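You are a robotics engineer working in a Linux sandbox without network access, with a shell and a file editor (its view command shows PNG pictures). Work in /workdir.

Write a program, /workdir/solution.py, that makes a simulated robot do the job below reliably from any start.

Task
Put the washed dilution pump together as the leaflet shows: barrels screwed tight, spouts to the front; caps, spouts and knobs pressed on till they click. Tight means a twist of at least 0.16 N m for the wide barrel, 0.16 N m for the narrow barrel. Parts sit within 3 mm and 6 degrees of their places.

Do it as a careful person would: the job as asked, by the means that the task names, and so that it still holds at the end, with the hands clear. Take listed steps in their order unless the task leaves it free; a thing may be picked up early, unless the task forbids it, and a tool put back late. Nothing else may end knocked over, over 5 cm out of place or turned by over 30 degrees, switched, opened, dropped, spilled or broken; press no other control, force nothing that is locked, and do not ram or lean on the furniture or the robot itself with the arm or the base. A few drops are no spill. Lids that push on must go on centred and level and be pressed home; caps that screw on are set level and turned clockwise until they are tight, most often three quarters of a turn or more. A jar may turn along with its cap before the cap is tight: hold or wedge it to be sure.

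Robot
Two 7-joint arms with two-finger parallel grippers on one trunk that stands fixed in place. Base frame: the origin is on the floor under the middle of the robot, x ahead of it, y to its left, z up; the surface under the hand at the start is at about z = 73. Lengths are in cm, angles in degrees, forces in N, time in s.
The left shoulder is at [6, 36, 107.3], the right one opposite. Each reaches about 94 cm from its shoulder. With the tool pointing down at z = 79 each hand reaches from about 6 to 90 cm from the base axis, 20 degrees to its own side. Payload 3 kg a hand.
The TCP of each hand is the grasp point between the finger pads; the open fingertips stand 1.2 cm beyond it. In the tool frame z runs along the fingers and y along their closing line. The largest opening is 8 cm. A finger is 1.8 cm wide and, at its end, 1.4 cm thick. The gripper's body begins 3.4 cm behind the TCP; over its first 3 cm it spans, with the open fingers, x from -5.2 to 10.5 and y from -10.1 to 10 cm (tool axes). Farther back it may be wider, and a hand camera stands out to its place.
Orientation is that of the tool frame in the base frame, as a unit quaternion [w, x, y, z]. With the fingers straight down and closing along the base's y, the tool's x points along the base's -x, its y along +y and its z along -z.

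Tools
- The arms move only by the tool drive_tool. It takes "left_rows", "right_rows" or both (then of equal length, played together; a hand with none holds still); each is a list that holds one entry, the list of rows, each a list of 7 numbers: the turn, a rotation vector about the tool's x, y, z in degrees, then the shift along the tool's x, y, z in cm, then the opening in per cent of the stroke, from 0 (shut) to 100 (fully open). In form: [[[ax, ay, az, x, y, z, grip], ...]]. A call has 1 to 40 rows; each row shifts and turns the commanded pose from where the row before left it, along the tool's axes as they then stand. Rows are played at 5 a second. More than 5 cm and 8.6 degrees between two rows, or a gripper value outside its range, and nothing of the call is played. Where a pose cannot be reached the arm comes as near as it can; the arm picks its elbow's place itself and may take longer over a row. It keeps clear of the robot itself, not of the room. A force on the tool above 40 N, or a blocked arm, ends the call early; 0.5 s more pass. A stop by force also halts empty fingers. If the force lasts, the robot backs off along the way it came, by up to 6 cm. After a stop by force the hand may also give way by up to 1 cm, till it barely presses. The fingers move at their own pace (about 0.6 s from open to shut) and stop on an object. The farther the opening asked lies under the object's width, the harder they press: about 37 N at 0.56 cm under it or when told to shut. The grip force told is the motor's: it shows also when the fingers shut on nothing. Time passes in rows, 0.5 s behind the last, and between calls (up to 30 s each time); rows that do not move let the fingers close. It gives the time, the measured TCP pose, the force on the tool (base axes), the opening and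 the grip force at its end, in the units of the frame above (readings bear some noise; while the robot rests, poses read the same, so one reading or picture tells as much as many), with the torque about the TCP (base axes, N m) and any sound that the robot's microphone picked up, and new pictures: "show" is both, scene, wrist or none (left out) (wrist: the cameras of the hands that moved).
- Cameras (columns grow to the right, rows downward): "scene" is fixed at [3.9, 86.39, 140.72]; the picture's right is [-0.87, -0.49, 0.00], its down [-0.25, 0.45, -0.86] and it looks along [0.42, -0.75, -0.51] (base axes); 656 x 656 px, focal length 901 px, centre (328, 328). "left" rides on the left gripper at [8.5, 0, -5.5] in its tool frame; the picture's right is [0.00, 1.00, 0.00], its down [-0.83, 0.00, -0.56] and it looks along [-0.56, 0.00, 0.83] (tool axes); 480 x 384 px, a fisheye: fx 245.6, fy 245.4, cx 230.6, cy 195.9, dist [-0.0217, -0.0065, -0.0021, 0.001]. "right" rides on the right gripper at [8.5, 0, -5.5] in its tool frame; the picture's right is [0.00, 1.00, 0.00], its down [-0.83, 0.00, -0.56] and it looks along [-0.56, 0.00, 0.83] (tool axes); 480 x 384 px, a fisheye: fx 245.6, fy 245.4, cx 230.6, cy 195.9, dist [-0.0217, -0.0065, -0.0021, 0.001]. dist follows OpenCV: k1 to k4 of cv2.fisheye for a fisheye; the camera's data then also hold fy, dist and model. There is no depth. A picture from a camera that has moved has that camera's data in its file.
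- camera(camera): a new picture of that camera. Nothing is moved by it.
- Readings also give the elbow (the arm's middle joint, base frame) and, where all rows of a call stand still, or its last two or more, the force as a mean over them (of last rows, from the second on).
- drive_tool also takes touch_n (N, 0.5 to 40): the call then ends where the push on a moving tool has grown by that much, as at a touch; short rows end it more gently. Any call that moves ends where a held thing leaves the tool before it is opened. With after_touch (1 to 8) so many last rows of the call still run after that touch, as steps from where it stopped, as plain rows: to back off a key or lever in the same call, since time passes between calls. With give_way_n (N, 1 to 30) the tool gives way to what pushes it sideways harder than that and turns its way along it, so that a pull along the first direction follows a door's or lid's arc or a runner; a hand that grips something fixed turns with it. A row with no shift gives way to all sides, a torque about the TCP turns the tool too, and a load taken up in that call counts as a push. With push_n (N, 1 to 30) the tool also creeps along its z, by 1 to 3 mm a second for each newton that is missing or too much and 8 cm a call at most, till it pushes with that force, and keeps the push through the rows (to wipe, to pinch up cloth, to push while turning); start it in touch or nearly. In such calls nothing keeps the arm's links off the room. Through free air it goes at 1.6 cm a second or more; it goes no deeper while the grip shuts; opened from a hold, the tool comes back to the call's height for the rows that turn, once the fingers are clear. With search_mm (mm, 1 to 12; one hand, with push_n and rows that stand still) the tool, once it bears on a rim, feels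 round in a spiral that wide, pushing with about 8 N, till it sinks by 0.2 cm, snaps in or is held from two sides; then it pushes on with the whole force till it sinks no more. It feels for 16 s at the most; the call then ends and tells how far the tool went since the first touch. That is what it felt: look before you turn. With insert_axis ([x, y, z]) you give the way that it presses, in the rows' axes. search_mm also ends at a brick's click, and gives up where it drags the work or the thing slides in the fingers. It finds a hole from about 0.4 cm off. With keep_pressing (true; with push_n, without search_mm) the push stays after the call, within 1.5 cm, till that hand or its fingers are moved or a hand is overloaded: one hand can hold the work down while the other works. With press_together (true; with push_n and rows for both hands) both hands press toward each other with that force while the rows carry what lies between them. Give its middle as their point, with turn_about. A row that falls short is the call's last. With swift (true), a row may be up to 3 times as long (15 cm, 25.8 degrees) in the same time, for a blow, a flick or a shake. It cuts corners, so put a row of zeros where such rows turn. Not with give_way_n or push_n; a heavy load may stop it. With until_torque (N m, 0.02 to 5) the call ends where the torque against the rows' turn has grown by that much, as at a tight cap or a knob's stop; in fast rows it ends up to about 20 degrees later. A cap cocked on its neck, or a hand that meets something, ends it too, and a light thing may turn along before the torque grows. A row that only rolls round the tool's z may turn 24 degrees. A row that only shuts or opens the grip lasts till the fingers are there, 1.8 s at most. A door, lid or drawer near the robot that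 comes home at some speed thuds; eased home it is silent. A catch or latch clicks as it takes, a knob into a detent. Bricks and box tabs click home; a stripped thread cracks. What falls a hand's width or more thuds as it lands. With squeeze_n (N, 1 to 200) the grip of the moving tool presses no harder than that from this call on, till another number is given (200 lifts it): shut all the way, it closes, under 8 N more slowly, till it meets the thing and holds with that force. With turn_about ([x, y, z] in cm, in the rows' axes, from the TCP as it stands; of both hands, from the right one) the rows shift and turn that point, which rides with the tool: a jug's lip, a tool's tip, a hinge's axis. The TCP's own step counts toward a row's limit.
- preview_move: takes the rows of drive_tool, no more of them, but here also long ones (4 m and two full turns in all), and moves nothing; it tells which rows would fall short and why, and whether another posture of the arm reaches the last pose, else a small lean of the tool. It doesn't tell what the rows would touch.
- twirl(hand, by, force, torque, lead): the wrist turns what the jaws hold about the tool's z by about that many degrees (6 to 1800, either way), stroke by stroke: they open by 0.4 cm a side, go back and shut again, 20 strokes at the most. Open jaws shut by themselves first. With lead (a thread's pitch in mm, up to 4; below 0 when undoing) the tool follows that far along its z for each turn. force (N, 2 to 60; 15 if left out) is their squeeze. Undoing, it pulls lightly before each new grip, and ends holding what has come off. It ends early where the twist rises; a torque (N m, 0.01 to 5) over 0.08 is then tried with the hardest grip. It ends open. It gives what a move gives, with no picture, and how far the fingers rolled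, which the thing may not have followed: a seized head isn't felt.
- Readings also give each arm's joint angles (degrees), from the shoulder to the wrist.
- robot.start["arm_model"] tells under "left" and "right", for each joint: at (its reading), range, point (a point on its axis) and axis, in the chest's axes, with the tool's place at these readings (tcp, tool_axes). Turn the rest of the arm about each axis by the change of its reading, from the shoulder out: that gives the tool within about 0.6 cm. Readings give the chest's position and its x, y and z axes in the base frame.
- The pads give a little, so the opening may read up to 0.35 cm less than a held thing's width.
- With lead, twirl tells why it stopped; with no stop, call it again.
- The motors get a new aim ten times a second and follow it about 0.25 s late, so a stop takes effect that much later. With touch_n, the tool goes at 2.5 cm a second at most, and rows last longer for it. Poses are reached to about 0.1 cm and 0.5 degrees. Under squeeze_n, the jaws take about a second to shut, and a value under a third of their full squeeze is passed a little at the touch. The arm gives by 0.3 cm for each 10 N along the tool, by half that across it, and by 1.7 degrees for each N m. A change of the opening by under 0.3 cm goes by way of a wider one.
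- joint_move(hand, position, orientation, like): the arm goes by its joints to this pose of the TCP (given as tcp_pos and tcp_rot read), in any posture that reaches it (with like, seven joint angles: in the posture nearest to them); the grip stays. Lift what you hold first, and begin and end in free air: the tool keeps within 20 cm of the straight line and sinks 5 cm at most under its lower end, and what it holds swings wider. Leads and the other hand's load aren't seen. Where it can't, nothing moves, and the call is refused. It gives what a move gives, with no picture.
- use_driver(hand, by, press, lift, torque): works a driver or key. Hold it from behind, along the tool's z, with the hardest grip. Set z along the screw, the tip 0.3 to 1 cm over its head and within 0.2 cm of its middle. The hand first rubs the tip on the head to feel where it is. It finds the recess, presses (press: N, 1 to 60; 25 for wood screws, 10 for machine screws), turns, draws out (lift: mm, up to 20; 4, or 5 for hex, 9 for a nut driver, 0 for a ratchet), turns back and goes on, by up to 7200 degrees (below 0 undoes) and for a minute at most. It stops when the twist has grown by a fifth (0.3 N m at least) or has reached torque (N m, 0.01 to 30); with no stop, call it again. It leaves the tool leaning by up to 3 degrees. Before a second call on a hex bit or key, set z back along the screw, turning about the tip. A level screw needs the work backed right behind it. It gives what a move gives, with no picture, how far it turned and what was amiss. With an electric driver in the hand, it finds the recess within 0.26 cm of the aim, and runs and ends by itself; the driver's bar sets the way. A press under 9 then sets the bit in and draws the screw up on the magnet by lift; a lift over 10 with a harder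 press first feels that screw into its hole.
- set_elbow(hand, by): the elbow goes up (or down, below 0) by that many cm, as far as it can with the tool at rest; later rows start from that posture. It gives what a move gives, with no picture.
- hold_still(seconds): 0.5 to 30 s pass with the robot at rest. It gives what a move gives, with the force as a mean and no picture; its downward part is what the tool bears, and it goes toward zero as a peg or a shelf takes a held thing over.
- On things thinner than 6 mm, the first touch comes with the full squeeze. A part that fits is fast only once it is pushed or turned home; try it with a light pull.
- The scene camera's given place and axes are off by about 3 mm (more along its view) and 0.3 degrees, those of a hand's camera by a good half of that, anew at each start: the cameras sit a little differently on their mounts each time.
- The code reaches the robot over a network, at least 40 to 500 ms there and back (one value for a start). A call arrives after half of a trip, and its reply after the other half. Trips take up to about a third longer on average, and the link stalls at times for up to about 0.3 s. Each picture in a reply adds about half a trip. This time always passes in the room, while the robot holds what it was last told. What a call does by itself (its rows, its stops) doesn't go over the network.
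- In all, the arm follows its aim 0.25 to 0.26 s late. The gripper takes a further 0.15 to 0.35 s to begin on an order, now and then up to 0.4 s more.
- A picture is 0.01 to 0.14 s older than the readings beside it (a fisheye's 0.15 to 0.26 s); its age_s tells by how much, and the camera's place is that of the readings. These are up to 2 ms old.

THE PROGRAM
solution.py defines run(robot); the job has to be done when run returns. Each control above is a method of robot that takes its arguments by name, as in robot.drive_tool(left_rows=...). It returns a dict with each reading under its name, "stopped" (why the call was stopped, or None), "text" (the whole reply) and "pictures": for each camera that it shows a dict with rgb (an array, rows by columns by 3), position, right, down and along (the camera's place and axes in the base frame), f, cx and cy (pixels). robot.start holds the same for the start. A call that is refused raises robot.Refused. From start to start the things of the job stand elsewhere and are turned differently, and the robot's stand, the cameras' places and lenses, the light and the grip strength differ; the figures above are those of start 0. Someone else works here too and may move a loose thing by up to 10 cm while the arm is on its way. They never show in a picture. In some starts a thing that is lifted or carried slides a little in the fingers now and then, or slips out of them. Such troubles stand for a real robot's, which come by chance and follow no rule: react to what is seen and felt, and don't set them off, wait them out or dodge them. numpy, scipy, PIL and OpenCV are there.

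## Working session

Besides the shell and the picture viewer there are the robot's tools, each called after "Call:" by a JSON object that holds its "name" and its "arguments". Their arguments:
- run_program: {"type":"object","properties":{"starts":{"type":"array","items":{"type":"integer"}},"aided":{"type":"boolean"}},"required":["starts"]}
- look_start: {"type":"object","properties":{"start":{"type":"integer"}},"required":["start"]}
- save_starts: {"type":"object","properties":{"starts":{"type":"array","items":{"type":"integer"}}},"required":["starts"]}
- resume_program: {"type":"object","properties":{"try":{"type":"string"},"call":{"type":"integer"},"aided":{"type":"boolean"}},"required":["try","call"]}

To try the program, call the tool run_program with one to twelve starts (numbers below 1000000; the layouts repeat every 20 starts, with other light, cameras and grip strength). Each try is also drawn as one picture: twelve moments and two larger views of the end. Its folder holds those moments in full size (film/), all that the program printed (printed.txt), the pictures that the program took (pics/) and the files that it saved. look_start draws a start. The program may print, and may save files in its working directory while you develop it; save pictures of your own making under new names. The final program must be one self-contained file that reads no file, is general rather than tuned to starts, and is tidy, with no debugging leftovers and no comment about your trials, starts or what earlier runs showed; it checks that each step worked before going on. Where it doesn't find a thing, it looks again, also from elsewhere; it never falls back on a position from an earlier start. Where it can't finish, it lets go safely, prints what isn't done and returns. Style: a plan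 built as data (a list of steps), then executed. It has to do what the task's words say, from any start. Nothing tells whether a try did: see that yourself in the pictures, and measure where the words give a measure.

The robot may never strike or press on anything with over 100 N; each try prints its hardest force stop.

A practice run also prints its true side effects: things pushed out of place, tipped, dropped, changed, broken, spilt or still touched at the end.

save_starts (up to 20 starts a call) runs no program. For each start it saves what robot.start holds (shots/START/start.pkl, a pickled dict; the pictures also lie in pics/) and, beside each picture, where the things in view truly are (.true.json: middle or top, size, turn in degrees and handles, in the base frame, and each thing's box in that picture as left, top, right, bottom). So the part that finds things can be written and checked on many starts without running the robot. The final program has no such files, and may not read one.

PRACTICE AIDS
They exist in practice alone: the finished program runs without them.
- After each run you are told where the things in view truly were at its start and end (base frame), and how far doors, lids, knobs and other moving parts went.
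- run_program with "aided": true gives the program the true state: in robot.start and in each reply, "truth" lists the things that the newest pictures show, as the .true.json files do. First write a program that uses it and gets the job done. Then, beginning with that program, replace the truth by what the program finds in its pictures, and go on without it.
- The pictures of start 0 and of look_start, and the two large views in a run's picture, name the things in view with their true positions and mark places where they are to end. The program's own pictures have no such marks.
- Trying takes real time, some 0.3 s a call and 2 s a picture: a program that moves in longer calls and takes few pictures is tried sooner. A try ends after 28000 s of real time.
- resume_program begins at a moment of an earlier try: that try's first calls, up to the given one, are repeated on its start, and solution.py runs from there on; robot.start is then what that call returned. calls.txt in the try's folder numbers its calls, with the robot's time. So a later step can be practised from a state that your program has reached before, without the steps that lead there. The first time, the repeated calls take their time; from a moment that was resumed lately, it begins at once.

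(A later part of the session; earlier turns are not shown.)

```bash
cd /workdir && cat src/d_* src/e_*
```

```text
# ----------------------------------------------------------------------------- finding things

class Sheet:
    """A level raster over part of the table, onto which pictures are laid as if seen from above."""

    def __init__(self, low, high, pitch=0.25):
        self.low, self.pitch = np.asarray(low, float)[:2], pitch
        self.cells = np.ceil(np.asarray(high, float)[:2] - self.low).astype(int)

    def place(self, index):
        return self.low + (np.asarray(index) + 0.5) * self.pitch

    @property
    def places(self):
        return self.place(grid(*[np.arange(round(n / self.pitch)) for n in self.cells]))

    def lay(self, view, image, z, slant=1.7):
        """The image as it falls on the level z, and how much each cell of it is worth."""
        points = grid(*[a + 0.5 + np.arange(n) for a, n in zip(self.low, self.cells)], [z])
        pixels = view.project(points)
        worth = view.sees(points, pixels) * ramp(length(points - view.eye) / (view.eye[2] - z), slant, 1.2)
        fine = [cv2.resize(a.reshape(*self.cells, -1).astype(np.float32), None, fx=1 / self.pitch, fy=1 / self.pitch)
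                for a in (pixels, worth)]
        return cv2.remap(image, fine[0], None, cv2.INTER_LINEAR, borderMode=cv2.BORDER_REPLICATE), fine[1]

    def blend(self, views, image_of, z, response=lambda laid: laid):
        total, weight = 0.0, 0.0
        for view in views:
            laid, worth = self.lay(view, image_of(view), z)
            total, weight = total + response(laid) * worth, weight + worth
        return total, weight

    def peaks(self, score, apart, count):
        size = 2 * round(apart / self.pitch) + 1
        index = np.argwhere((score == cv2.dilate(score, np.ones((size, size), np.uint8))) & (score > 0))
        index = index[np.argsort(-score[tuple(index.T)])[:count]]
        return [(float(score[tuple(i)]), self.place(i)) for i in index]

    def rectangles(self, views, paint, size, z, count):
        """The likeliest poses of a rectangle of paint that lies on the level z."""
        total, weight = self.blend(views, lambda view: view.paint(paint), z, lambda laid: np.array(gradients(blur(laid, 1.3))))
        slope = total[::-1] / (weight + 0.3)
        slope /= np.sqrt(np.sum(slope ** 2, 0) + 0.03 ** 2)
        half = np.array([*size, 0]) / 2
        sides = [(side * half * out + t * along, -side * out) for out, along in ((X, Y), (Y, X)) for side in (1, -1)
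                 for t in steps_between(-half @ along, half @ along, length(half) / 12)]
        found = []
        for rot in turn(Z, np.arange(0, 180, 3)):
            score = self.correlate(slope, *np.moveaxis(np.array(sides) @ rot.T, 1, 0))
            found += [(s, pose_of((*at, z), rot)) for s, at in self.peaks(score, 5, count)]
        return distinct(found, 5)[:count]

    def correlate(self, layers, offsets, weights):
        """For each cell, the weighted mean of the layers at these offsets from it."""
        pad = int(length(offsets).max() / self.pitch) + 2
        padded, score = np.pad(layers, ((0, 0), (pad, pad), (pad, pad))), np.zeros(layers.shape[1:], np.float32)
        for (i, j), parts in zip(pad + np.rint(offsets[:, :2] / self.pitch).astype(int), weights):
            for part, window in zip(parts, padded[:, i:i + score.shape[0], j:j + score.shape[1]]):
                cv2.scaleAdd(window, part, score, score)
        return score / len(offsets)

    def tubes(self, views, shape, z, count):
        """The likeliest poses of a thin bright tube of this shape that lies flat on the level z."""
        def ridge(laid):
            xx, yy, xy = (cv2.Sobel(blur(laid, 0.2 / self.pitch), -1, *order) / self.pitch ** 2 for order in ((0, 2), (2, 0), (1, 1)))
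            return np.array([xx - yy, 2 * xy]) * (xx + yy < 0)

        total, weight = self.blend(views, lambda view: view.paint("white"), z, ridge)
        lines = total / (weight + 0.3)
        lines /= np.sqrt(np.sum(lines ** 2, 0) + 4 ** 2)
        centres, tangents, radii = shape.spine
        found = []
        for rot in np.concatenate([turn(Z, np.arange(0, 360, 6)) @ turn(X, side) for side in (90, -90)]):
            score = self.correlate(lines, centres[radii < 0.3] @ rot.T, bearing(2 * heading(tangents[radii < 0.3] @ rot.T)))
            found += [(s, pose_of((*at, z), rot)) for s, at in self.peaks(score, 3, count)]
        return distinct(sorted(found, key=lambda item: -item[0])[:20 * count], 1.5)[:count]

    def blobs(self, views, paint, radius, z, count):
        """The likeliest places of a round patch of paint, or of a glint, on the level z."""
        def patch(laid):
            sigma = radius / self.pitch
            return np.tanh(2.5 * (blur(laid, 0.55 * sigma) - blur(laid, 1.4 * sigma)))

        def glint(laid):
            soft = blur(laid, 1.0)
            xx, yy, xy = (cv2.Sobel(soft, -1, *order) / 4 for order in ((2, 0), (0, 2), (1, 1)))
            round_top = -(xx + yy) / 2 - np.hypot((xx - yy) / 2, xy)
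            return cv2.dilate(np.tanh(25 * round_top.clip(0)), np.ones((3, 3), np.uint8))

        total, weight = self.blend(views, lambda view: view.paint("white" if paint == "glint" else paint), z,
                                   glint if paint == "glint" else patch)
        return self.peaks(blur(total / (weight + 0.7), 0.8), max(radius, 0.75), count)


def distinct(found, apart):
    """Scored poses, best first, without those that lie close to a better one."""
    kept = []
    for score, pose in sorted(found, key=lambda item: -item[0]):
        if all(length(pose[:3, 3] - other[:3, 3]) > apart for _, other in kept):
            kept.append((score, pose))
    return kept


def best_views(views, point, count=5):
    return sorted((view for view in views if view.sees(point)), key=lambda view: length(view.eye - point))[:count]


def scan(shape, poses, shifts, views):
    """Slides each pose over the shifts and gives its best place, with how well the edges agree there."""
    found = []
    for pose in poses:
        middle, total, count = carry(pose, shape.middle), np.zeros(len(shifts)), 0.0
        for view in views:
            points, pixels, normals, slope, paints = view.trace(shape, pose, coarse=2.0)
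            seen = view.sees(points, pixels)
            if seen.sum() > 4:
                offsets = (view.project(middle + shifts) - view.project(middle)).astype(np.float32)
                sigma = 1.0 if length(slope).mean() < 11 else 1.8
                weight = np.where(paints[seen] == "", 0.6, 1.0) / len(points)
                total += view.agreement(pixels[seen].astype(np.float32) + offsets[:, None], normals[seen], paints[seen], sigma) @ weight
                count += weight.sum()
        found.append((total.max() / max(count, 0.3), shifted(pose, shifts[total.argmax()])))
    return sorted(found, key=lambda item: -item[0])


def shine(view, shape, pose):
    """From 0 to 1: does a ball there show a glint on a plain body?"""
    middle = carry(pose, shape.middle)
    disc = grid(*[np.linspace(-0.8, 0.8, 17)] * 2, [0])
    disc = disc[length(disc) < 0.81] @ swing(Z, unit(view.eye - middle)).T * shape.height / 2
    light = sample(view.paint("white"), view.project(middle + disc))
    return ramp(light.max() - np.percentile(light, 60), 0.1, 0.4)


def likeness(shape, pose, views, paint):
    """How closely the silhouette of a small thing of one paint runs along that paint's border, and covers it."""
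    middle, both, either, snug = carry(pose, shape.middle), 0, 0, [0.0]
    disc = grid(*[np.linspace(-1, 1, 41)] * 2, [0])
    disc = disc[length(disc) < 1] * (shape.reach + 0.3)
    for view in views:
        points, pixels, normals, _, paints = view.trace(shape, pose)
        border = view.sees(points, pixels) & (paints != "")
        if border.sum() > 4:
            offset, weight = view.nearest_edges(pixels[border], normals[border], paints[border], 3)
            snug += list(weight * np.exp(-0.5 * (offset / 0.8) ** 2))
            points = middle + disc @ swing(Z, unit(view.eye - middle)).T
            covered = np.isfinite(shape.meet(carry(inverse(pose), view.eye), unit(points - view.eye) @ pose[:3, :3]))
            painted = sample(view.paint(paint), view.project(points)) > 0.6
            both, either = both + np.sum(covered & painted), either + np.sum(covered | painted)
    return np.mean(snug) + 2 * both / max(either, 1)


def hole_agrees(shape, pose, views):
    """From -1 to 1: do the end faces that the views look at show a hole, or none, as the shape has them?"""
    total = 0.0
    for view in views:
        for z, facing in ((0, -1), (shape.height, 1)):
            light = sample(view.paint("white"), view.project(carry(pose, np.vstack([z * Z, circle(0.5, z, 0.2)[0]]))))
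            hole = 2 * ramp(np.median(light[1:]) - light[0], 0.1, 0.4) - 1
            squarely = ramp(facing * pose[:3, 2] @ unit(view.eye - pose[:3, 3]), 0.3, 0.6)
            total += squarely * hole * (1 if facing == shape.holes[0][4] else -1)
    return np.clip(total, -1, 1)


def bright_sheet(poses, views):
    """For each pose of the leaflet, from -1 to 1: is it brighter just inside its outline than just outside?"""
    rim = np.array([(0, y, 0) for y in range(-20, 21, 4)] + [(0, y, z) for y in (-21, 21) for z in range(1, 29, 4)], float)
    inward = np.where(rim[:, 2:] == 0, Z, -np.sign(rim[:, 1:2]) * Y)
    total = count = 1e-6
    for view in views:
        points = [carry(poses @ LEAFLET.pieces[0].at, rim + side * inward) for side in (1.2, -1.2)]
        pixels = [view.project(p) for p in points]
        inner, outer = (sample(blur(view.paint("white"), 1.5), p) for p in pixels)
        seen = view.sees(points[0], pixels[0]) & view.sees(points[1], pixels[1])
        total, count = total + np.sum(seen * np.tanh(2 * (inner - outer)), 1), count + seen.sum(1)
    return total / np.maximum(count, 60)


def flanks(shape, poses, views):
    """For many poses at once: how well the pictures show both straight flanks of the shape's round pieces."""
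    centres, tangents, radii = shape.spine
    points, ahead = carry(poses, centres), carry(poses, centres + 0.1 * tangents)
    total = count = 0.0
    for view in views:
        pixels, scale = view.project(points), view.camera.focal[0] / length(points - view.eye)
        step = view.project(ahead) - pixels
        normals = unit(step)[..., ::-1] * (1, -1)
        wanted, aside = bearing(2 * heading(normals))[..., :2], normals * (radii * scale)[..., None]
        found = np.minimum(*[np.sum(wanted * sample(view.edge_field("", 2.0), pixels + side * aside), -1) for side in (1, -1)])
        weight = view.sees(points, pixels) * ramp(length(step) / scale, 0, 0.1)
        total, count = total + np.sum(weight * found, 1), count + weight.sum(1)
    return total / np.maximum(count, 0.8 * len(views) * len(radii))


def proven(kind, found, views, count):
    """The best of some scored guesses, fitted and scored anew."""
    poses = []
    for _, pose in sorted(found, key=lambda item: -item[0])[:count]:
        near = best_views(views, carry(pose, kind.shape.middle))
        if near:
            pose = fit(kind.shape, pose, near, (0.3, 0.3, 0.3, 5, 5, 10), windows=(3, 2, 1.5))
            poses.append((kind.proof(pose, near), pose))
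    return poses


def hunt(kind, sheet, views, floor, lies, allowed, floor_at, clues=40):
    """Scored poses of a kind of part that rests, in one of the given ways, on about this floor within the sheet."""
    paint, radius, _ = kind.mark
    lifts = np.array([0, 0.4, 0.8, 1.3])
    across = np.linspace(-1, 1, 2 * int(4 * radius + 2) + 1) * (radius + 0.5)
    found = []
    for lie in lies:
        attitudes = kind.attitudes(lie)
        level = carry(kind.resting(attitudes[0], (floor + 0.4) * Z), kind.mark[2] * Z)[2]
        spots = [[spot for spot in (np.array([*place, z]) for _, place in sheet.blobs(views, paint, radius, z, 150)) if allowed(spot)]
                 for z in ((level, level + 1.4) if kind.shape is BAR else (level,))]
        if kind.shape is BAR:
            pairs = [(j, a, b) for holes in spots for j, b in enumerate(holes) for a in holes[:j] if abs(length(a - b) - 9) < 0.5]
            guesses = [[pose_of((a + b) / 2 - 1.2 * Z, turn(Z, heading(a - b)))] for _, a, b in sorted(pairs, key=lambda pair: pair[0])]
        else:
            guesses = [[kind.resting(rot, np.array([*spot[:2], floor_at(spot)])) for rot in attitudes]
                       for spot in spots[0][:max(4, clues // len(attitudes))]]
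        for poses in guesses[:4 * clues]:
            near = best_views(views, carry(poses[0], kind.shape.middle), 4)
            found += scan(kind.shape, poses, grid(across, across, lifts), near)[:1]
    return proven(kind, found, views, 14 if kind.is_ball else 6)


def rummage(kind, sheet, views, floor, allowed):
    """Scored poses of a long part that lies or leans in any way: turned every way about each likely patch of its paint."""
    paint, radius, height = kind.mark
    spots = [(score, pose_of((*place, z))) for z in floor + np.arange(0.7, 5, 0.7) for score, place in sheet.blobs(views, paint, radius, z, 25)]
    spots = [spot[:3, 3] for _, spot in distinct([item for item in spots if allowed(item[1][:3, 3])], 0.5)[:30]]
    rots, near = kind.any_attitude, np.linspace(-0.6, 0.6, 7)
    depths = kind.shape.lowest(pose_of(-height * rots[..., 2], rots))
    found = []
    for spot in spots:
        resting = rots[np.abs(spot[2] + depths - floor - 0.7) < 1.3]
        if len(resting):
            poses = pose_of(spot - height * resting[..., 2], resting)
            scores = flanks(kind.shape, poses, best_views(views, spot, 3))
            found += [(scores[k], poses[k]) for k in np.argsort(-scores)[:4]]
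    found = sorted(found, key=lambda item: -item[0])[:40]
    if kind.shape is SPOUT:
        found += sheet.tubes(views, SPOUT, floor + 0.45, 12)
    found = [scan(kind.shape, [pose], grid(near, near, near), best_views(views, pose[:3, 3], 4))[0] for _, pose in found]
    return proven(kind, found, views, 10)


def open_ground(view, mats):
    """The pixels that show plain stretches of table or mat, and those of blue cloth: nothing stands before them."""
    light = view.rgb.mean(2)
    beyond_hand = cv2.resize(view.depth, light.shape[::-1], interpolation=cv2.INTER_NEAREST) > 100
    detail = length(view.rgb - blur(view.rgb, 2.0)) / (blur(light, 3.0) + 15)
    labels, _ = ndimage.label(ndimage.binary_opening((blur(detail, 1.0) < 0.07) & beyond_hand, np.ones((3, 3))))
    size, light_of, mat_of, blue_of = (np.bincount(labels.ravel(), image.ravel()) for image in (
        np.ones_like(light), light, silhouette(view, mats), view.paint("blue")))
    dark = light_of < 2.0 * np.percentile(light[beyond_hand], 15) * size
    cloth = blue_of > np.maximum(0.8 * size, 900)
    ground = (size > 250) & (dark | (mat_of > 0.9 * size)) & ~cloth
    return [ndimage.binary_dilation(which[labels] & (labels > 0), iterations=2) for which in (ground, cloth)]


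def silhouette(view, solids):
    """The pixels that known things cover."""
    mask = np.zeros(view.pixels.shape[:2], np.uint8)
    for shape, pose in solids:
        for piece in shape.pieces:
            points = carry(pose @ piece.at, piece.skin(1.0))
            if view.sees(points).any():
                cv2.fillConvexPoly(mask, cv2.convexHull(np.rint(view.project(points)).astype(np.int32)), 1)
    return cv2.dilate(mask, np.ones((7, 7), np.uint8)).astype(np.float32)


def carve(sheet, views, solids, mats, table):
    """How high unknown things stand over each cell: up to there, the views find no open ground behind it."""
    votes = {}
    for view in views:
        known = silhouette(view, solids)
        ground, cloth = open_ground(view, mats)
        votes[view] = [np.float32((1 - known) * (1 - 4 * free) - 0.3 * known) for free in (ground, ground | cloth)]
    heights = evidence = best = np.float32(0)
    for z in np.concatenate([np.arange(0.5, 6, 0.5), np.arange(6, 30)]):
        for view in views:
            laid, worth = sheet.lay(view, votes[view][int(z > 2)], table + z, slant=4)
            evidence = evidence + laid * worth
        evidence = evidence - 0.7
        heights, best = np.where(evidence > best, z, heights), np.maximum(evidence, best)
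    return table + heights


# ----------------------------------------------------------------------------- the parts

WIDEST = 7.8
ROUND = tuple(range(0, 360, 15))
DOWN = np.diag([-1.0, 1.0, -1.0])
FROM_ABOVE = (0, 15, -15, 30, -30, 45, -45, 60, -60)
FROM_BELOW = (75, -75, 90, -90, 105, -105, 120, -120, 135, -135, 150, -150, 165, -165, 180)


@dataclass(eq=False)
class Grip:
    """A way to hold a part: the tool's pose in the part's frame, the width there, and the line that the pads meet."""
    tool: np.ndarray
    width: float
    line: np.ndarray
    cost: float
    spins: tuple = ()       # the part's turns about its z that it serves, if not all those of its kind

    @property
    def opening(self):
        return min(self.width + 1.3, WIDEST)


def grips(width, low, high, height, pitches=FROM_ABOVE, cost=0.0, sides=(0,), x=0.0):
    line = np.linspace((x, 0, low), (x, 0, high), 7)
    return [Grip(pose_of((x, 0, height), turn(Z, side) @ DOWN @ turn(Y, pitch)), width, line, cost + min(abs(pitch), 90) / 15)
            for side in sides for pitch in pitches]


def pinches(shape, pose):
    """Grips with a level closing line, from any side, on a part that lies so: good enough to fetch it into the open."""
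    points = carry(pose, np.concatenate([carry(piece.at, piece.skin(0.25)) for piece in shape.pieces]))
    centre = points[length(points - points.mean(0)).argmin()] if shape.reach > 3.5 else points.mean(0)
    found = []
    for yaw in ROUND:
        upright = pose_of((*centre[:2], max(centre[2], points[:, 2].min() + 1.3)), turn(Z, yaw) @ DOWN)
        local = carry(inverse(upright), points)
        local = local[(np.abs(local[:, 0]) < 0.9) & (np.abs(local[:, 2] - 0.2) < 0.95)]
        if len(local):
            a, b = (local[np.abs(local[:, 1] - side) < 0.06].mean(0) for side in (local[:, 1].min(), local[:, 1].max()))
            if angle_between(b - a, Y) < 25:
                contact = inverse(pose) @ upright @ pose_of((a + b) / 2)
                found += [Grip(contact @ pose_of(rot=turn(Y, pitch)), np.ptp(local[:, 1]), contact[None, :3, 3], 6 + abs(pitch) / 15, (0,))
                          for pitch in (0, 15, -15, 30, 45)]
    return found


@dataclass(eq=False)
class Kind:
    """What is known of a kind of part. Its frame stands on its foot, with z up as it sits in the pump."""
    name: str
    shape: Shape
    mark: tuple             # paint, radius and height of the patch by which it is spotted
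    grips: list
    lies: tuple = ()        # rotation vectors of the ways it can come to rest, other than upright
    spins: tuple = ROUND    # turns about its z that make no difference to it

    @property
    def is_ball(self):
        return isinstance(self.shape.pieces[0], Ball)

    @property
    def is_stubby(self):
        """Small and round, with a hole in one end only."""
        return self.shape.reach < 1.7 and not self.is_ball

    @property
    def is_long(self):
        return self.shape.height > 5

    def resting(self, rot, place):
        """Its pose when it rests, turned so, with its patch over a place on the floor."""
        below = (rot @ (self.mark[2] * Z)) * (1, 1, 0) + (self.shape.skin @ rot[2]).min() * Z
        return pose_of(place - below, rot)

    def attitudes(self, lie):
        rot = turn(lie)
        if self.spins == ROUND and abs(rot[2, 2]) > 0.999:
            return rot[None]
        return turn(Z, np.arange(0, 360, 30 if self.shape.reach < 3.5 else 12)) @ rot

    def any_attitude(self):
        apart, spins = (6, [0]) if self.spins == ROUND else (13, range(0, 360, 15))
        return np.concatenate([turn(Z, yaw) @ turn(Y, tilt) @ turn(Z, spins) for tilt in steps_between(0, 180, apart)
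                               for yaw in steps_between(0, 360, apart / np.sin(np.radians(tilt)))])

    def squared(self, pose):
        """The same pose of a round part, spun so that its y axis is level."""
        if self.is_ball:
            return pose_of(carry(pose, self.shape.middle) - self.shape.middle)
        if self.spins != ROUND:
            return pose
        return pose_of(pose[:3, 3], turn(Z, heading(pose[:3, 2])) @ turn(Y, tilt_of(pose)))

    def topples_to(self, tilt):
        """The tilt at which it comes to rest when it is let go at this tilt."""
        heights = -self.shape.lowest(pose_of(rot=turn(Y, np.arange(0, 181, 2))) @ pose_of(-self.shape.skin.mean(0)))
        index = round(min(tilt, 180) / 2)
        while True:
            first = max(index - 2, 0)
            lowest = first + heights[first:index + 3].argmin()
            if lowest == index:
                return 2 * index
            index = lowest

    def likeliest_attitude(self, pose, views):
        """For a part that looks nearly alike from all sides: the attitude, in the same place, that fits its silhouette best."""
        rots = np.concatenate([self.attitudes(lie) for lie in (0 * Z, *self.lies)])
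        poses = [fit(self.shape, guess, views, (0.3, 0.3, 0.3, 3, 3, 10), windows=(3, 2, 1.5))
                 for guess in pose_of(carry(pose, self.shape.middle) - rots @ self.shape.middle, rots)]
        return max(poses, key=lambda pose: likeness(self.shape, pose, views, self.mark[0]) + 0.1 * hole_agrees(self.shape, pose, views))

    def proof(self, pose, views):
        """How well the pictures bear out that such a part is there."""
        score = match(self.shape, pose, views, 0.2 if self.shape is BAR else 0.6)
        if self.is_ball:
            score += 0.5 * np.median([shine(view, self.shape, pose) for view in views]) - 0.35
        return score


def tipped(*degrees):
    return tuple(angle * Y for angle in degrees)


def ball_kind(name, radius):
    return Kind(name, Shape([Ball(radius)], pitch=radius / 6), ("glint", 0.3, 1.7 * radius),
                grips(2 * radius, radius, radius, radius + 0.45))


def cage_kind(paint, skirt, flange, lies):
    return Kind(f"{paint} cage", cage_shape(skirt, flange, paint), (paint, flange, 1.5),
                grips(1.2, 1.6, 2.7, 3.05) + grips(2 * flange, 1.2, 1.5, 1.75, FROM_ABOVE + FROM_BELOW[:4], cost=3)
                + grips(2 * flange, 1.2, 1.5, 1.35, FROM_BELOW, cost=3), lies)


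def barrel_kind(name, paint, collar, radius):
    return Kind(name, barrel_shape(collar, radius, paint), (paint, min(collar, 2.0), 1.3),
                grips(2 * radius, 5.5, 8.5, 7.5) + grips(2 * collar, 0, 1.7, 0.85, FROM_BELOW), tipped(18, 92, 180))


def plunger_kind(name, radius, lying):
    return Kind(name, plunger_shape(radius), ("white", radius, 1.4),
                grips(0.9, 5.5, 7.5, 7.35, FROM_ABOVE + FROM_BELOW[:4]), tipped(18, lying))


def cap_kind(paint, radius):
    return Kind(f"{paint} cap", cap_shape(radius, paint), (paint, radius, 1.0),
                grips(2 * radius, 0, 1.3, 1.3) + grips(2 * radius, 0, 1.3, 0.65, FROM_BELOW), tipped(18, 90, 180))


def spout_grips():
    """At the bend; else by the nut from the side, or on the level stretch with the hand rolled about it."""
    level = np.linspace((1.5, 0, 6.3), (2.7, 0, 6.3), 3)
    rolled = [Grip(pose_of((2.1, 0, 6.3), turn(X, roll) @ turn(Z, side) @ DOWN @ turn(Y, pitch)), 0.5, level, 6 + abs(roll) / 15)
              for side in (0, 180) for roll in (0, 20, -20, 35, -35, 50, -50) for pitch in (0, 20, -20, 40, -40)]
    return (grips(0.5, 4.2, 6.0, 5.9, FROM_ABOVE + (8, -8, 22, -22), sides=(0, 180), x=0.3) + rolled
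            + grips(1.46, 1.15, 3.0, 2.7, (45, -45, 60, -60, 75, -75, 90, -90), cost=3, sides=(90, 270, 120, 240, 60, 300)))


def bar_grips():
    """Across it, best at its middle; failing that, with the hand rolled about it."""
    square = [grip for x in range(-5, 6) for grip in grips(2.4, 0, 0.8, 1.0, FROM_ABOVE[:4], cost=0.8 * abs(x), x=x)]
    return square + [replace(grip, tool=turned(grip.tool, turn(X, roll), 0.4 * Z), width=2.5, cost=grip.cost + 10)
                     for grip in square[::4] for roll in (14, -14)]


LARGE_BALL, SMALL_BALL = ball_kind("large ball", 0.9), ball_kind("small ball", 0.6)
BLUE_CAGE = cage_kind("blue", 0.88, 1.55, tipped(18, 58, 128, 180))
ORANGE_CAGE = cage_kind("orange", 0.58, 1.05, tipped(68, 108, 180))
WIDE_BARREL = barrel_kind("wide barrel", "blue", 2.7, 2.42)
NARROW_BARREL = barrel_kind("narrow barrel", "orange", 1.8, 1.45)
WIDE_PLUNGER, NARROW_PLUNGER = plunger_kind("wide plunger", 2.0, 102), plunger_kind("narrow plunger", 1.15, 96)
BLUE_CAP, ORANGE_CAP = cap_kind("blue", 2.7), cap_kind("orange", 1.8)
SPOUT_KIND = Kind("spout", SPOUT, ("dark", 0.75, 2.0), spout_grips(), (90 * X, -90 * X), spins=(0,))
BAR_KIND = Kind("handle bar", BAR, ("dark", 0.4, 0.8), bar_grips(), spins=(0, 180))
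KNOB_KIND = Kind("knob", KNOB, ("red", 1.0, 1.3), grips(2.1, 1.0, 1.7, 1.7, FROM_ABOVE + FROM_BELOW), tipped(83, 140, 180))


@dataclass(eq=False)
class Part:
    kind: Kind
    pose: np.ndarray = None         # None while it is held or lost
    last_seen: np.ndarray = None
    fitted: bool = False
    dropped: bool = False
    searches: int = 0
    misses: list = field(default_factory=list)      # tool poses from which it was not got

    @property
    def middle(self):
        return carry(self.pose, self.kind.shape.middle)

    def unseen_end(self, views):
        """A stubby part's ends are told apart by the hole; gives the way its upper end faces, if no view looks at that."""
        end = self.pose[:3, 2] * np.sign(self.pose[2, 2])
        return end if self.kind.is_stubby and all(angle_between(view.eye - self.middle, end) > 55 for view in views) else None
```

```bash
cd /workdir && cat src/f_* src/g_*
```

```text
# ----------------------------------------------------------------------------- arms and hands

STROKE = 8.0


class Trouble(Exception):
    """A step did not go as planned."""


class NoWay(Trouble):
    """A hand can't get to where it should."""


class Arm:
    """The arm's own geometry, to judge which tool poses it reaches at ease."""
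    EASY = np.array([0.0, 25.0, 0.0, 100.0, 0.0, 55.0, 0.0])

    def __init__(self, model, chest):
        self.at = np.array(model["at"], float)
        self.low, self.high = np.array(model["range"], float).T
        self.points, self.axes = carry(chest, model["point"]), np.array(model["axis"]) @ chest[:3, :3].T
        self.tool = chest @ pose_of(model["tcp"], np.array(model["tool_axes"], float).T)
        self.hand = np.sign(self.axes[0, 2])
        self.mid_yaw = self.yaw(self.tool, 0) + self.hand * (self.at[6] - (self.low[6] + self.high[6]) / 2)

    def yaw(self, tools, middle=None):
        """The tool's turn about its own axis, counted from the arm's direction and within the wrist's range."""
        middle = self.mid_yaw if middle is None else middle
        upright = swing(tools[..., :3, 2], -Z) @ tools[..., :3, :3]
        return middle + wrap(heading(-upright[..., 0]) - heading(tools[..., :3, 3] - self.points[0]) - middle)

    def tool_at(self, positions, pointing, yaws):
        return pose_of(positions, swing(-Z, pointing) @ turn(Z, yaws + heading(positions - self.points[0])) @ DOWN)

    def forward(self, joints):
        moved, points, axes = np.eye(4) + np.zeros((len(joints), 4, 4)), [], []
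        for point, axis, change in zip(self.points, self.axes, (joints - self.at).T):
            points.append(carry(moved, point))
            axes.append(moved[:, :3, :3] @ axis)
            rot = turn(axis, change)
            moved = moved @ pose_of(point - rot @ point, rot)
        return moved @ self.tool, np.stack(points, 1), np.stack(axes, 1)

    def spheres(self, joints):
        """Middles of spheres that hold the arm, with the forearm's bow to one side, and, the last three, the hand."""
        tools, points, axes = self.forward(joints)
        forearm = np.linspace(points[:, 3], points[:, 4], 7, axis=1)
        bow = forearm[:, 4:] + self.hand * np.array([[3.5], [6.0], [7.0]]) * axes[:, 5:6]
        hand = carry(tools, [(0, 0, -27), (0, 0, -19), (0, 5, -7), (0, -5, -7), (5.5, 0, -7)])
        return np.concatenate([(points[:, 1:2] + points[:, 3:4]) / 2, forearm, bow, hand], 1)

    def posture(self, tools):
        """For each tool pose: how strained the arm is there (over 50: out of reach), and its joint angles."""
        joints = np.tile(self.EASY, (len(tools), 1))
        joints[:, 0] = self.hand * heading(tools[:, :3, 3] - self.points[0])
        joints[:, 6] = (self.low[6] + self.high[6]) / 2 - self.hand * (self.yaw(tools) - self.mid_yaw)
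        for settling in np.linspace(1, -0.5, 24).clip(0):
            reached, points, axes = self.forward(joints)
            miss = np.hstack([tools[:, :3, 3] - reached[:, :3, 3],
                              0.4 * turn_vector(tools[:, :3, :3] @ np.swapaxes(reached[:, :3, :3], 1, 2))])
            slope = np.concatenate([np.radians(np.cross(axes, reached[:, None, :3, 3] - points)), 0.4 * axes], 2)
            wish = 0.4 * (joints.clip(self.low + 20, self.high - 20) - joints)
            wish[:, 2] -= 0.15 * settling * joints[:, 2]
            left = miss - np.einsum("nj,njk->nk", settling * wish, slope)
            pull = np.linalg.solve(np.swapaxes(slope, 1, 2) @ slope + 0.002 * np.eye(6), left[..., None])
            step = settling * wish + (slope @ pull)[..., 0]
            step *= 25 / np.abs(step).max(1, keepdims=True).clip(25)
            joints = (joints + step).clip(self.low + 3, self.high - 3)
        cramped = ramp(np.minimum(joints - self.low, self.high - joints), 25, 3) ** 2
        crooked = ramp(np.abs(joints[:, 2]), 25, 90) + ramp(np.abs(joints[:, 4]), 45, 120) + ramp(joints[:, 5], 15, -10)
        stretched = ramp(joints[:, 3], 55, 30) ** 2
        return 100 * ramp(length(miss), 0.05, 0.3) + 4 * cramped.sum(1) + 2 * crooked + 5 * stretched, joints


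class Link:
    """The robot's calls, with the newest readings and the cameras."""

    def __init__(self, robot):
        self.robot, self.reading, self.cameras = robot, dict(robot.start), {}
        self.clicked = False
        chest = pose_of(self.reading["chest position"], np.array(self.reading["chest axes"], float).T)
        self.hands = [Hand(self, side, Arm(self.reading["arm_model"][side], chest)) for side in ("left", "right")]

    def call(self, control, **arguments):
        try:
            reply = getattr(self.robot, control)(**arguments)
        except self.robot.Refused as refusal:
            raise Trouble(f"{control} was refused: {refusal}") from refusal
        self.reading.update({key: value for key, value in reply.items() if value is not None})
        for sound in re.findall(r"snap|pop", "".join(re.findall(r"heard:.*", reply["text"]))):
            self.clicked = sound == "snap"
        return reply

    def views(self, reply):
        pictures = reply.get("pictures") or {}
        return [View(self.cameras.setdefault(hand.side, Camera(pictures[hand.side])), pictures[hand.side], hand.pose, hand.opening)
                for hand in self.hands if hand.side in pictures]

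    def drive(self, paths, rest=2, **options):
        """Moves hands along paths of tool poses, together, and lets them come to rest."""
        count = max(len(path) for path in paths.values()) + rest
        rows = {hand: hand.rows(path, count) for hand, path in paths.items()}
        calls = -(-count // 40)
        for call, chunk in enumerate(np.array_split(np.arange(count), calls), 1):
            given = {key: value for key, value in options.items() if key != "show" or call == calls}
            reply = self.call("drive_tool", **{f"{hand.side}_rows": [rows[hand][chunk].tolist()] for hand in rows}, **given)
            if reply.get("stopped"):
                break
        return reply


class Hand:
    def __init__(self, link, side, arm):
        self.link, self.side, self.arm = link, side, arm
        self.grip = 100.0

    def read(self, name):
        return np.array(self.link.reading[f"{self.side}_{name}"], float)

    @property
    def pose(self):
        return pose_of(self.read("tcp_pos"), Rotation.from_quat(np.roll(self.read("tcp_rot"), -1)).as_matrix())

    @property
    def opening(self):
        return float(self.read("opening"))

    @property
    def joints(self):
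        return self.read("joint angles")

    def rows(self, path, count=0):
        poses = np.concatenate([self.pose[None], path, np.repeat(path[-1:], max(0, count - len(path)), 0)])
        steps = inverse(poses[:-1]) @ poses[1:]
        return np.column_stack([turn_vector(steps[:, :3, :3]), steps[:, :3, 3], np.full(len(steps), self.grip)])

    def line(self, start, end, pitch=4.5, degrees=8.2, eased=True):
        """Tool poses from start to end, turning the way that the wrist's range allows."""
        ends = np.stack([start, end])
        yaws = self.arm.yaw(ends)
        angle = length(turn_vector(start[:3, :3].T @ end[:3, :3]))
        if angle < 15:
            yaws[1] = yaws[0] + wrap(yaws[1] - yaws[0])
        least = max(1, int(length(end[:3, 3] - start[:3, 3]) / pitch), int(angle / degrees))
        for count in itertools.count(least):
            share = np.linspace(0, 1, count + 1)
            if eased:
                share = share - 0.7 * np.sin(2 * np.pi * share) / (2 * np.pi) * min(1.0, 8 / count)
            poses = self.arm.tool_at(*[np.multiply.outer(1 - share, a) + np.multiply.outer(share, b)
                                       for a, b in (ends[:, :3, 3], ends[:, :3, 2], yaws)])
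            steps = inverse(poses[:-1]) @ poses[1:]
            if length(steps[:, :3, 3]).max() <= pitch and length(turn_vector(steps[:, :3, :3])).max() <= degrees:
                return poses[1:]

    def path(self, corners, pitch=4.5):
        """Poses along straight lines through the corners, with a short rest at each."""
        lines = [self.line(a, b, pitch, eased=pitch > 1) for a, b in zip([self.pose, *corners], corners)]
        return np.concatenate([np.concatenate([line, line[-1:]]) for line in lines])[:-1]

    def go(self, *corners, pitch=4.5, **options):
        return self.link.drive({self: self.path(corners, pitch)}, **options)

    def shift(self, by, **options):
        return self.go(shifted(self.pose, by), **options)

    def stay(self, rows=1, **options):
        return self.link.drive({self: self.pose[None]}, rest=rows - 1, **options)

    def open_to(self, width, **options):
        self.grip = float(np.clip(100 * width / STROKE, 0, 100))
        return self.stay(**options)

    def swing_to(self, target, joints):
        x, y, z, w = Rotation.from_matrix(target[:3, :3]).as_quat().tolist()
        return self.link.call("joint_move", hand=self.side, position=target[:3, 3].tolist(), orientation=[w, x, y, z],
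                              like=joints.tolist())

    def feel(self, target, pitch=0.5, touch=4.0, **options):
        """Goes slowly to the target, or till it touches something."""
        return self.go(target, pitch=pitch, touch_n=touch, **options)

    def push_down(self, force, rows=6, **options):
        return self.stay(rows, push_n=force, insert_axis=(-self.pose[2, :3]).tolist(), **options)

    def off(self, target):
        return length(target[:3, 3] - self.pose[:3, 3])

    def settle(self, target, within=0.12, tries=2):
        """Trims the tool's place, by its readings, till it is at the target."""
        for _ in range(tries):
            if self.off(target) < within or self.feel(target, 0.25).get("stopped"):
                break

    def picture(self):
        return self.link.views(self.link.call("camera", camera=self.side))[0]

# ----------------------------------------------------------------------------- what stands on the table

TABLE = 73.0
WORK_AREA = (22, -56), (100, 58)
SURE = 0.36


class World:
    """The pump's base, the mats, the parts, and the heights of everything else."""

    def __init__(self, plan):
        self.plan, self.parts = plan, [Part(step.kind) for step in plan]
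        self.base, self.table, self.mats, self.leaflet = None, TABLE, [], None
        self.ground = Sheet((20, -62), (108, 62), 0.5)
        self.heights, self.clutter = None, np.zeros((0, 3))
        self.mirages = []           # places at which a kind of part was looked for in vain

    def solids(self, without=()):
        return [(BASE, self.base)] + [(part.kind.shape, part.pose) for part in self.parts
                                      if part.pose is not None and part not in without]

    def obstacles(self, without=(), bold=0):
        """Points on everything that stands on the table. The map of unknown things errs large; bold trims it."""
        clutter = self.clutter
        if bold:
            clutter = self.surface(ndimage.grey_erosion(np.where(self.heights > self.table + 3.5, self.heights, self.table), bold))
        points = np.concatenate([clutter - 0.4 * Z] + [carry(pose, shape.skin) for shape, pose in self.solids(without)])
        return points[points[:, 2] > self.table + 0.3]

    def floor(self, points, margin=0.0):
        level = np.full(points.shape[:-1], self.table)
        for _, pose in self.mats:
            level[(np.abs(carry(inverse(pose), points)[..., :2]) < np.array([9, 15]) + margin).all(-1)] = self.table + 0.8
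        return level

    def over_floor(self, shape, poses, margin=0.3):
        points = carry(poses, shape.skin)
        return (points[..., 2] - self.floor(points, margin)).min(-1)

    def vacant(self, points, without=(), depth=0.0):
        """Whether these points lie outside all known things."""
        points = np.atleast_2d(points)
        return all(shape.distance(carry(inverse(pose), points)).min() > -depth for shape, pose in self.solids(without)
                   if length(points[0] - carry(pose, shape.middle)) < shape.reach + 10)

    def find_base(self, views):
        found = []
        for _, plate in Sheet(*WORK_AREA).rectangles(views, "white", (13, 21.8), TABLE + 1.4, 2):
            for side in (0, 180):
                near = best_views(views, plate[:3, 3], 6)
                pose = fit(BASE, plate @ pose_of(-1.4 * Z, turn(Z, side)), near, LEVEL)
                found.append((match(BASE, pose, near), pose))
        score, pose = max(found, key=lambda item: item[0], default=(0, None))
        if score < 0.42:
            raise Trouble("the pump's base is not to be seen")
        self.move_base(pose)

    def find_mats(self, views):
        self.mats = [(MAT, fit(MAT, shifted(top, -0.8 * Z), views, LEVEL, windows=(4, 2, 1.5)))
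                     for score, top in Sheet(*WORK_AREA).rectangles(views, "white", (18, 30), self.table + 0.8, 2) if score > 0.7]

    def calibrate(self, views):
        """Finds the base's place and how the cameras sit on their mounts, together."""
        start = shifted(self.base, (TABLE - self.base[2, 3]) * Z)
        self.move_base(fit(BASE, start, views, (2, 2, 0.05, 0.01, 0.01, 10), calibrate=True))
        self.table = self.base[2, 3]

    def move_base(self, pose):
        for part in self.parts:
            if part.fitted:
                part.pose = pose @ inverse(self.base) @ part.pose
        self.base = pose

    def follow_base(self, views):
        """Checks that the base is where it was, or near; it is loose on the table."""
        pose = fit(BASE, self.base, views, (0.5, 0.5, 0.01, 0.01, 0.01, 3), windows=(7, 5, 3, 2, 1.5))
        score = match(BASE, pose, views)
        if score > 0.25 and score > match(BASE, self.base, views) + 0.08:
            self.move_base(pose)
        return score > 0.25

    def seated(self, step, view):
        """Whether the view shows the step's part in its place."""
        pose = fit(step.kind.shape, self.base @ step.home, [view], (0.08, 0.08, 0.08, 1, 1, 2), windows=(3, 2, 1.5))
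        return step.kind.proof(pose, [view]) > step.clearness

    def open_steps(self, kind, point, within):
        """The steps yet to be done with this kind of part whose place lies under or over the point."""
        taken = [part.middle for part in self.parts if part.fitted and part.kind is kind]
        middles = {step: carry(self.base @ step.home, kind.shape.middle) for step in self.plan if step.kind is kind}
        return [step for step, middle in middles.items()
                if length((middle - point)[:2]) < within and all(length(middle - other) > 1 for other in taken)]

    def is_home(self, step, part):
        return length(part.middle - carry(self.base @ step.home, part.kind.shape.middle)) < 0.35 and tilt_of(part.pose) < 8

    def candidates(self, kind, sheet, views, lies, raised=0.0):
        def allowed(spot):
            return (length(spot - self.base[:3, 3]) < 62 and self.vacant(spot, depth=-0.25) and not (kind.is_ball and self.buried(spot))
                    and (self.leaflet is None or not self.under_leaflet(spot)[2])
                    and not any(k is kind and length(spot - at) < 2 for k, at in self.mirages))

        found = hunt(kind, sheet, views, self.table + raised, lies, allowed, lambda spot: self.floor(spot[None], -1.0)[0] + raised)
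        found = [item for item in found if self.plausible(kind, item[1])]
        if kind.is_long and len(lies) > 1 and all(score < 0.6 for score, _ in found):
            found += [item for item in rummage(kind, sheet, views, self.table + raised, allowed) if self.plausible(kind, item[1])]
        return sorted(found, key=lambda item: -item[0])

    def buried(self, point):
        tall = self.clutter[self.clutter[:, 2] > self.table + 5]
        return np.sum(length(tall[:, :2] - point[:2]) < 0.8) > 1

    def plausible(self, kind, pose):
        """A loose part neither sinks into anything nor floats, unless it has entered its place."""
        foot = carry(inverse(self.base), kind.squared(pose)[:3, 3])
        if any(length(foot[:2] - step.place) < 0.6 and step.seat - 0.6 < foot[2] < step.mouth and tilt_of(kind.squared(pose)) < 20
               for step in self.open_steps(kind, pose[:3, 3], 3)):
            return True
        skin, middle = carry(pose, kind.shape.skin), carry(pose, kind.shape.middle)
        on_base = BASE.distance(carry(inverse(self.base), skin)).min() < 0.6
        others = np.concatenate([carry(at, np.vstack([shape.skin, shape.middle])) for shape, at in self.solids()])
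        return (self.table - 0.7 < skin[:, 2].min() and (on_base or skin[:, 2].min() < self.table + 2.6)
                and self.vacant(skin, depth=0.4) and self.vacant(middle) and kind.shape.gaps(pose[None], others, 0)[0] > -0.4)

    def put(self, part, pose):
        """Notes where a part is, and strikes what had been mapped there as something unknown."""
        part.pose = part.kind.squared(pose)
        part.last_seen = part.middle
        if self.heights is not None:
            tops = np.column_stack([self.ground.places, self.heights.ravel()])
            covered = part.kind.shape.distance(carry(inverse(part.pose), tops)) < 1.5
            self.set_heights(np.where(covered.reshape(self.heights.shape), self.table, self.heights))

    def refit(self, kind, pose, views, spread=1.0):
        """Fits a loose part to the views, without letting it sink into what it rests on."""
        pose = fit(kind.shape, pose, views, spread * np.array([0.5, 0.5, 0.5, 10, 10, 20]))
        gap = self.over_floor(kind.shape, pose, -0.5)
        if gap < -0.1 or kind.is_ball and gap < 0.35:
            pose = fit(kind.shape, shifted(pose, -gap * Z), views, (0.3, 0.3, 0.005, 3, 3, 5), windows=(3, 2, 1.5))
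        return pose

    def recognise(self, part, views, span, guess=None):
        """Finds the part, however it lies, in close views of the place where it was last seen."""
        part.pose, centre = None, part.last_seen
        twin = next((p for p in self.parts if p is not part and p.kind.is_ball and part.kind.is_ball and not p.fitted), None)
        extent = span + max(0.0, part.kind.shape.reach - 2.5)
        sheet = Sheet(centre - extent, centre + extent, 0.125 if extent < 7 else 0.25)
        near_base = BASE.distance(carry(inverse(self.base), centre[None]))[0] < span
        guesses = [(part.kind, self.base @ step.home) for step in self.open_steps(part.kind, centre, 1.5)]
        guesses += [(part.kind, guess)] if guess is not None else []
        for kind in [part.kind] + ([twin.kind] if twin else []):
            for raised in (0.0, 5.0)[:1 + int(near_base and span > 6)]:
                guesses += [(kind, pose) for _, pose in self.candidates(kind, sheet, views, [0 * Z, *kind.lies], raised)[:4]]
        poses = [(kind, self.refit(kind, pose, views)) for kind, pose in guesses]
        found = [(kind.proof(pose, views), kind, pose) for kind, pose in poses]
        found = [item for item in found if item[0] > SURE and self.plausible(*item[1:])]
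        if part.kind.is_stubby:
            found = [(score + 0.1 * hole_agrees(kind.shape, pose, views), kind, pose) for score, kind, pose in found]
        if found:
            _, kind, pose = max(found, key=lambda item: item[0] - 0.004 * length(item[2][:2, 3] - centre[:2]))
            if kind is KNOB_KIND:
                pose = self.refit(kind, kind.likeliest_attitude(pose, views), views, 0.5)
            if kind is not part.kind:
                part.last_seen = centre if twin.pose is None else twin.last_seen
            self.put(part if kind is part.kind else twin, pose)
        return part.pose is not None

    def assign(self, kinds, sheet, views, least, upright=False):
        """Gives the lost parts of these kinds the best places that the pictures show, surest first."""
        lost = [part for part in self.parts if part.pose is None and part.kind in kinds]
        found = [(score, kind, pose) for kind in dict.fromkeys(part.kind for part in lost)
                 for score, pose in self.candidates(kind, sheet, views, [0 * Z] if upright else [0 * Z, *kind.lies])]
        for score, kind, pose in sorted(found, key=lambda item: -item[0]):
            part = next((part for part in lost if part.kind is kind and part.pose is None), None)
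            if part and score > least and self.plausible(kind, pose):
                self.put(part, pose)

    def survey(self, views):
        """Finds the base and all parts whose place is not known in views of the whole table."""
        if self.base is None:
            self.find_base(views)
            self.calibrate(views)
            self.find_mats(views)
            self.find_leaflet(views)
        elif not self.follow_base(best_views(views, self.base[:3, 3], 6)):
            self.find_base(views)
        sheet, kinds = Sheet(*WORK_AREA), [part.kind for part in self.parts if not part.kind.is_ball]
        self.assign(kinds, sheet, views, 0.43, upright=True)
        self.assign(kinds, sheet, views, 0.3)
        self.map_clutter(views)
        for kind in (LARGE_BALL, SMALL_BALL):
            self.assign([kind], sheet, views, 0.05)

    def find_leaflet(self, views):
        """The leaflet's foot lies on the border of something tall, and it faces the pump."""
        tall = ndimage.binary_opening(carve(self.ground, views, self.solids(), self.mats, self.table) > self.table + 8, iterations=8)
        border = (ndimage.binary_dilation(tall) & ~ndimage.binary_erosion(tall, iterations=5, border_value=1))[::3, ::3]
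        feet = np.insert(self.ground.place(3 * np.argwhere(border)), 2, self.table, 1)
        feet = feet[np.abs(feet[:, 1]) < 42]
        yaws = heading(feet - self.base[:3, 3])[:, None] + np.arange(-40, 41, 4)
        guesses = pose_of(feet[:, None], turn(Z, yaws)).reshape(-1, 4, 4)
        likely = distinct([(score, pose) for score, pose in zip(bright_sheet(guesses, views), guesses) if score > 0.2], 3)
        poses = []
        for _, guess in likely[:4]:
            slid = fit(LEAFLET, guess, views, LEVEL, windows=(10, 7, 5)) @ pose_of(np.outer(np.arange(-16, 16.1, 0.5), Y))
            poses.append(fit(LEAFLET, slid[bright_sheet(slid, views).argmax()], views, LEVEL, windows=(7, 5, 3, 2)))
        self.leaflet = max([(0.5, None)] + [(match(LEAFLET, pose, views), pose) for pose in poses], key=lambda item: item[0])[1]

    def under_leaflet(self, points, margin=0.0):
        """For each point: how far it lies behind the leaflet's foot and to its side, and whether the leaflet hides it."""
        x, y, _ = np.moveaxis(carry(inverse(self.leaflet), points), -1, 0)
        return x, np.abs(y), (np.abs(y) < 21 + margin * (1 + x / 4)) & (x > -margin) & (x < 20)

    def map_clutter(self, views):
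        heights = carve(self.ground, views, self.solids(), self.mats, self.table)
        places = np.column_stack([self.ground.places, heights.ravel()])
        if self.leaflet is not None:
            behind, aside, hidden = self.under_leaflet(places, 2.5)
            places[hidden, 2] = self.table + ((aside < 21.5) * ((behind + 0.5) * 1.73).clip(0, 26.6))[hidden]
        known = np.concatenate([carry(pose, shape.skin) for shape, pose in self.solids()])
        shaded = (self.floor(places, 1.5) > self.table) | (cKDTree(known[:, :2]).query(places[:, :2])[0] < 2.5)
        places[places[:, 2] < self.table + np.where(shaded, 5, 0.8), 2] = self.table
        heights = places[:, 2].reshape(heights.shape)
        self.set_heights(np.where(shaded.reshape(heights.shape), ndimage.grey_opening(heights, 7), ndimage.grey_opening(heights, 2)))

    def set_heights(self, heights):
        if self.heights is None or np.abs(heights - self.heights).max() > 0.2:
            self.heights = heights
            self.clutter = self.surface(cv2.dilate(heights, np.ones((2, 2), np.uint8), anchor=(0, 0))[::2, ::2], 2)

    def surface(self, tops, step=1):
        """Points on the tops and flanks of a height map, whose cells span so many cells of the ground's raster."""
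        feet = cv2.erode(tops, np.ones((3, 3), np.uint8))
        return np.array([(*self.ground.place(step * (cell + 0.5) - 0.5), z) for cell in np.argwhere(tops > self.table + 0.5)
                         for z in np.arange(tops[tuple(cell)], feet[tuple(cell)] - 0.1, -1.5)]).reshape(-1, 3)

    def free_spots(self):
        """Places on the bare table, with the free room round each."""
        places = np.column_stack([self.ground.places, self.heights.ravel()])
        taken = ((places[:, 2] > self.table + 0.3) | (self.floor(places) > self.table)).reshape(self.heights.shape)
        for shape, pose in self.solids():
            cells = ((carry(pose, shape.skin)[:, :2] - self.ground.low) / self.ground.pitch).astype(int)
            taken[tuple(cells.clip(0, np.array(taken.shape) - 1).T)] = True
        taken[:16] = True
        room = ndimage.distance_transform_edt(~taken) * self.ground.pitch
        return places.reshape(*room.shape, 3)[::4, ::4].reshape(-1, 3), room[::4, ::4].ravel()
```

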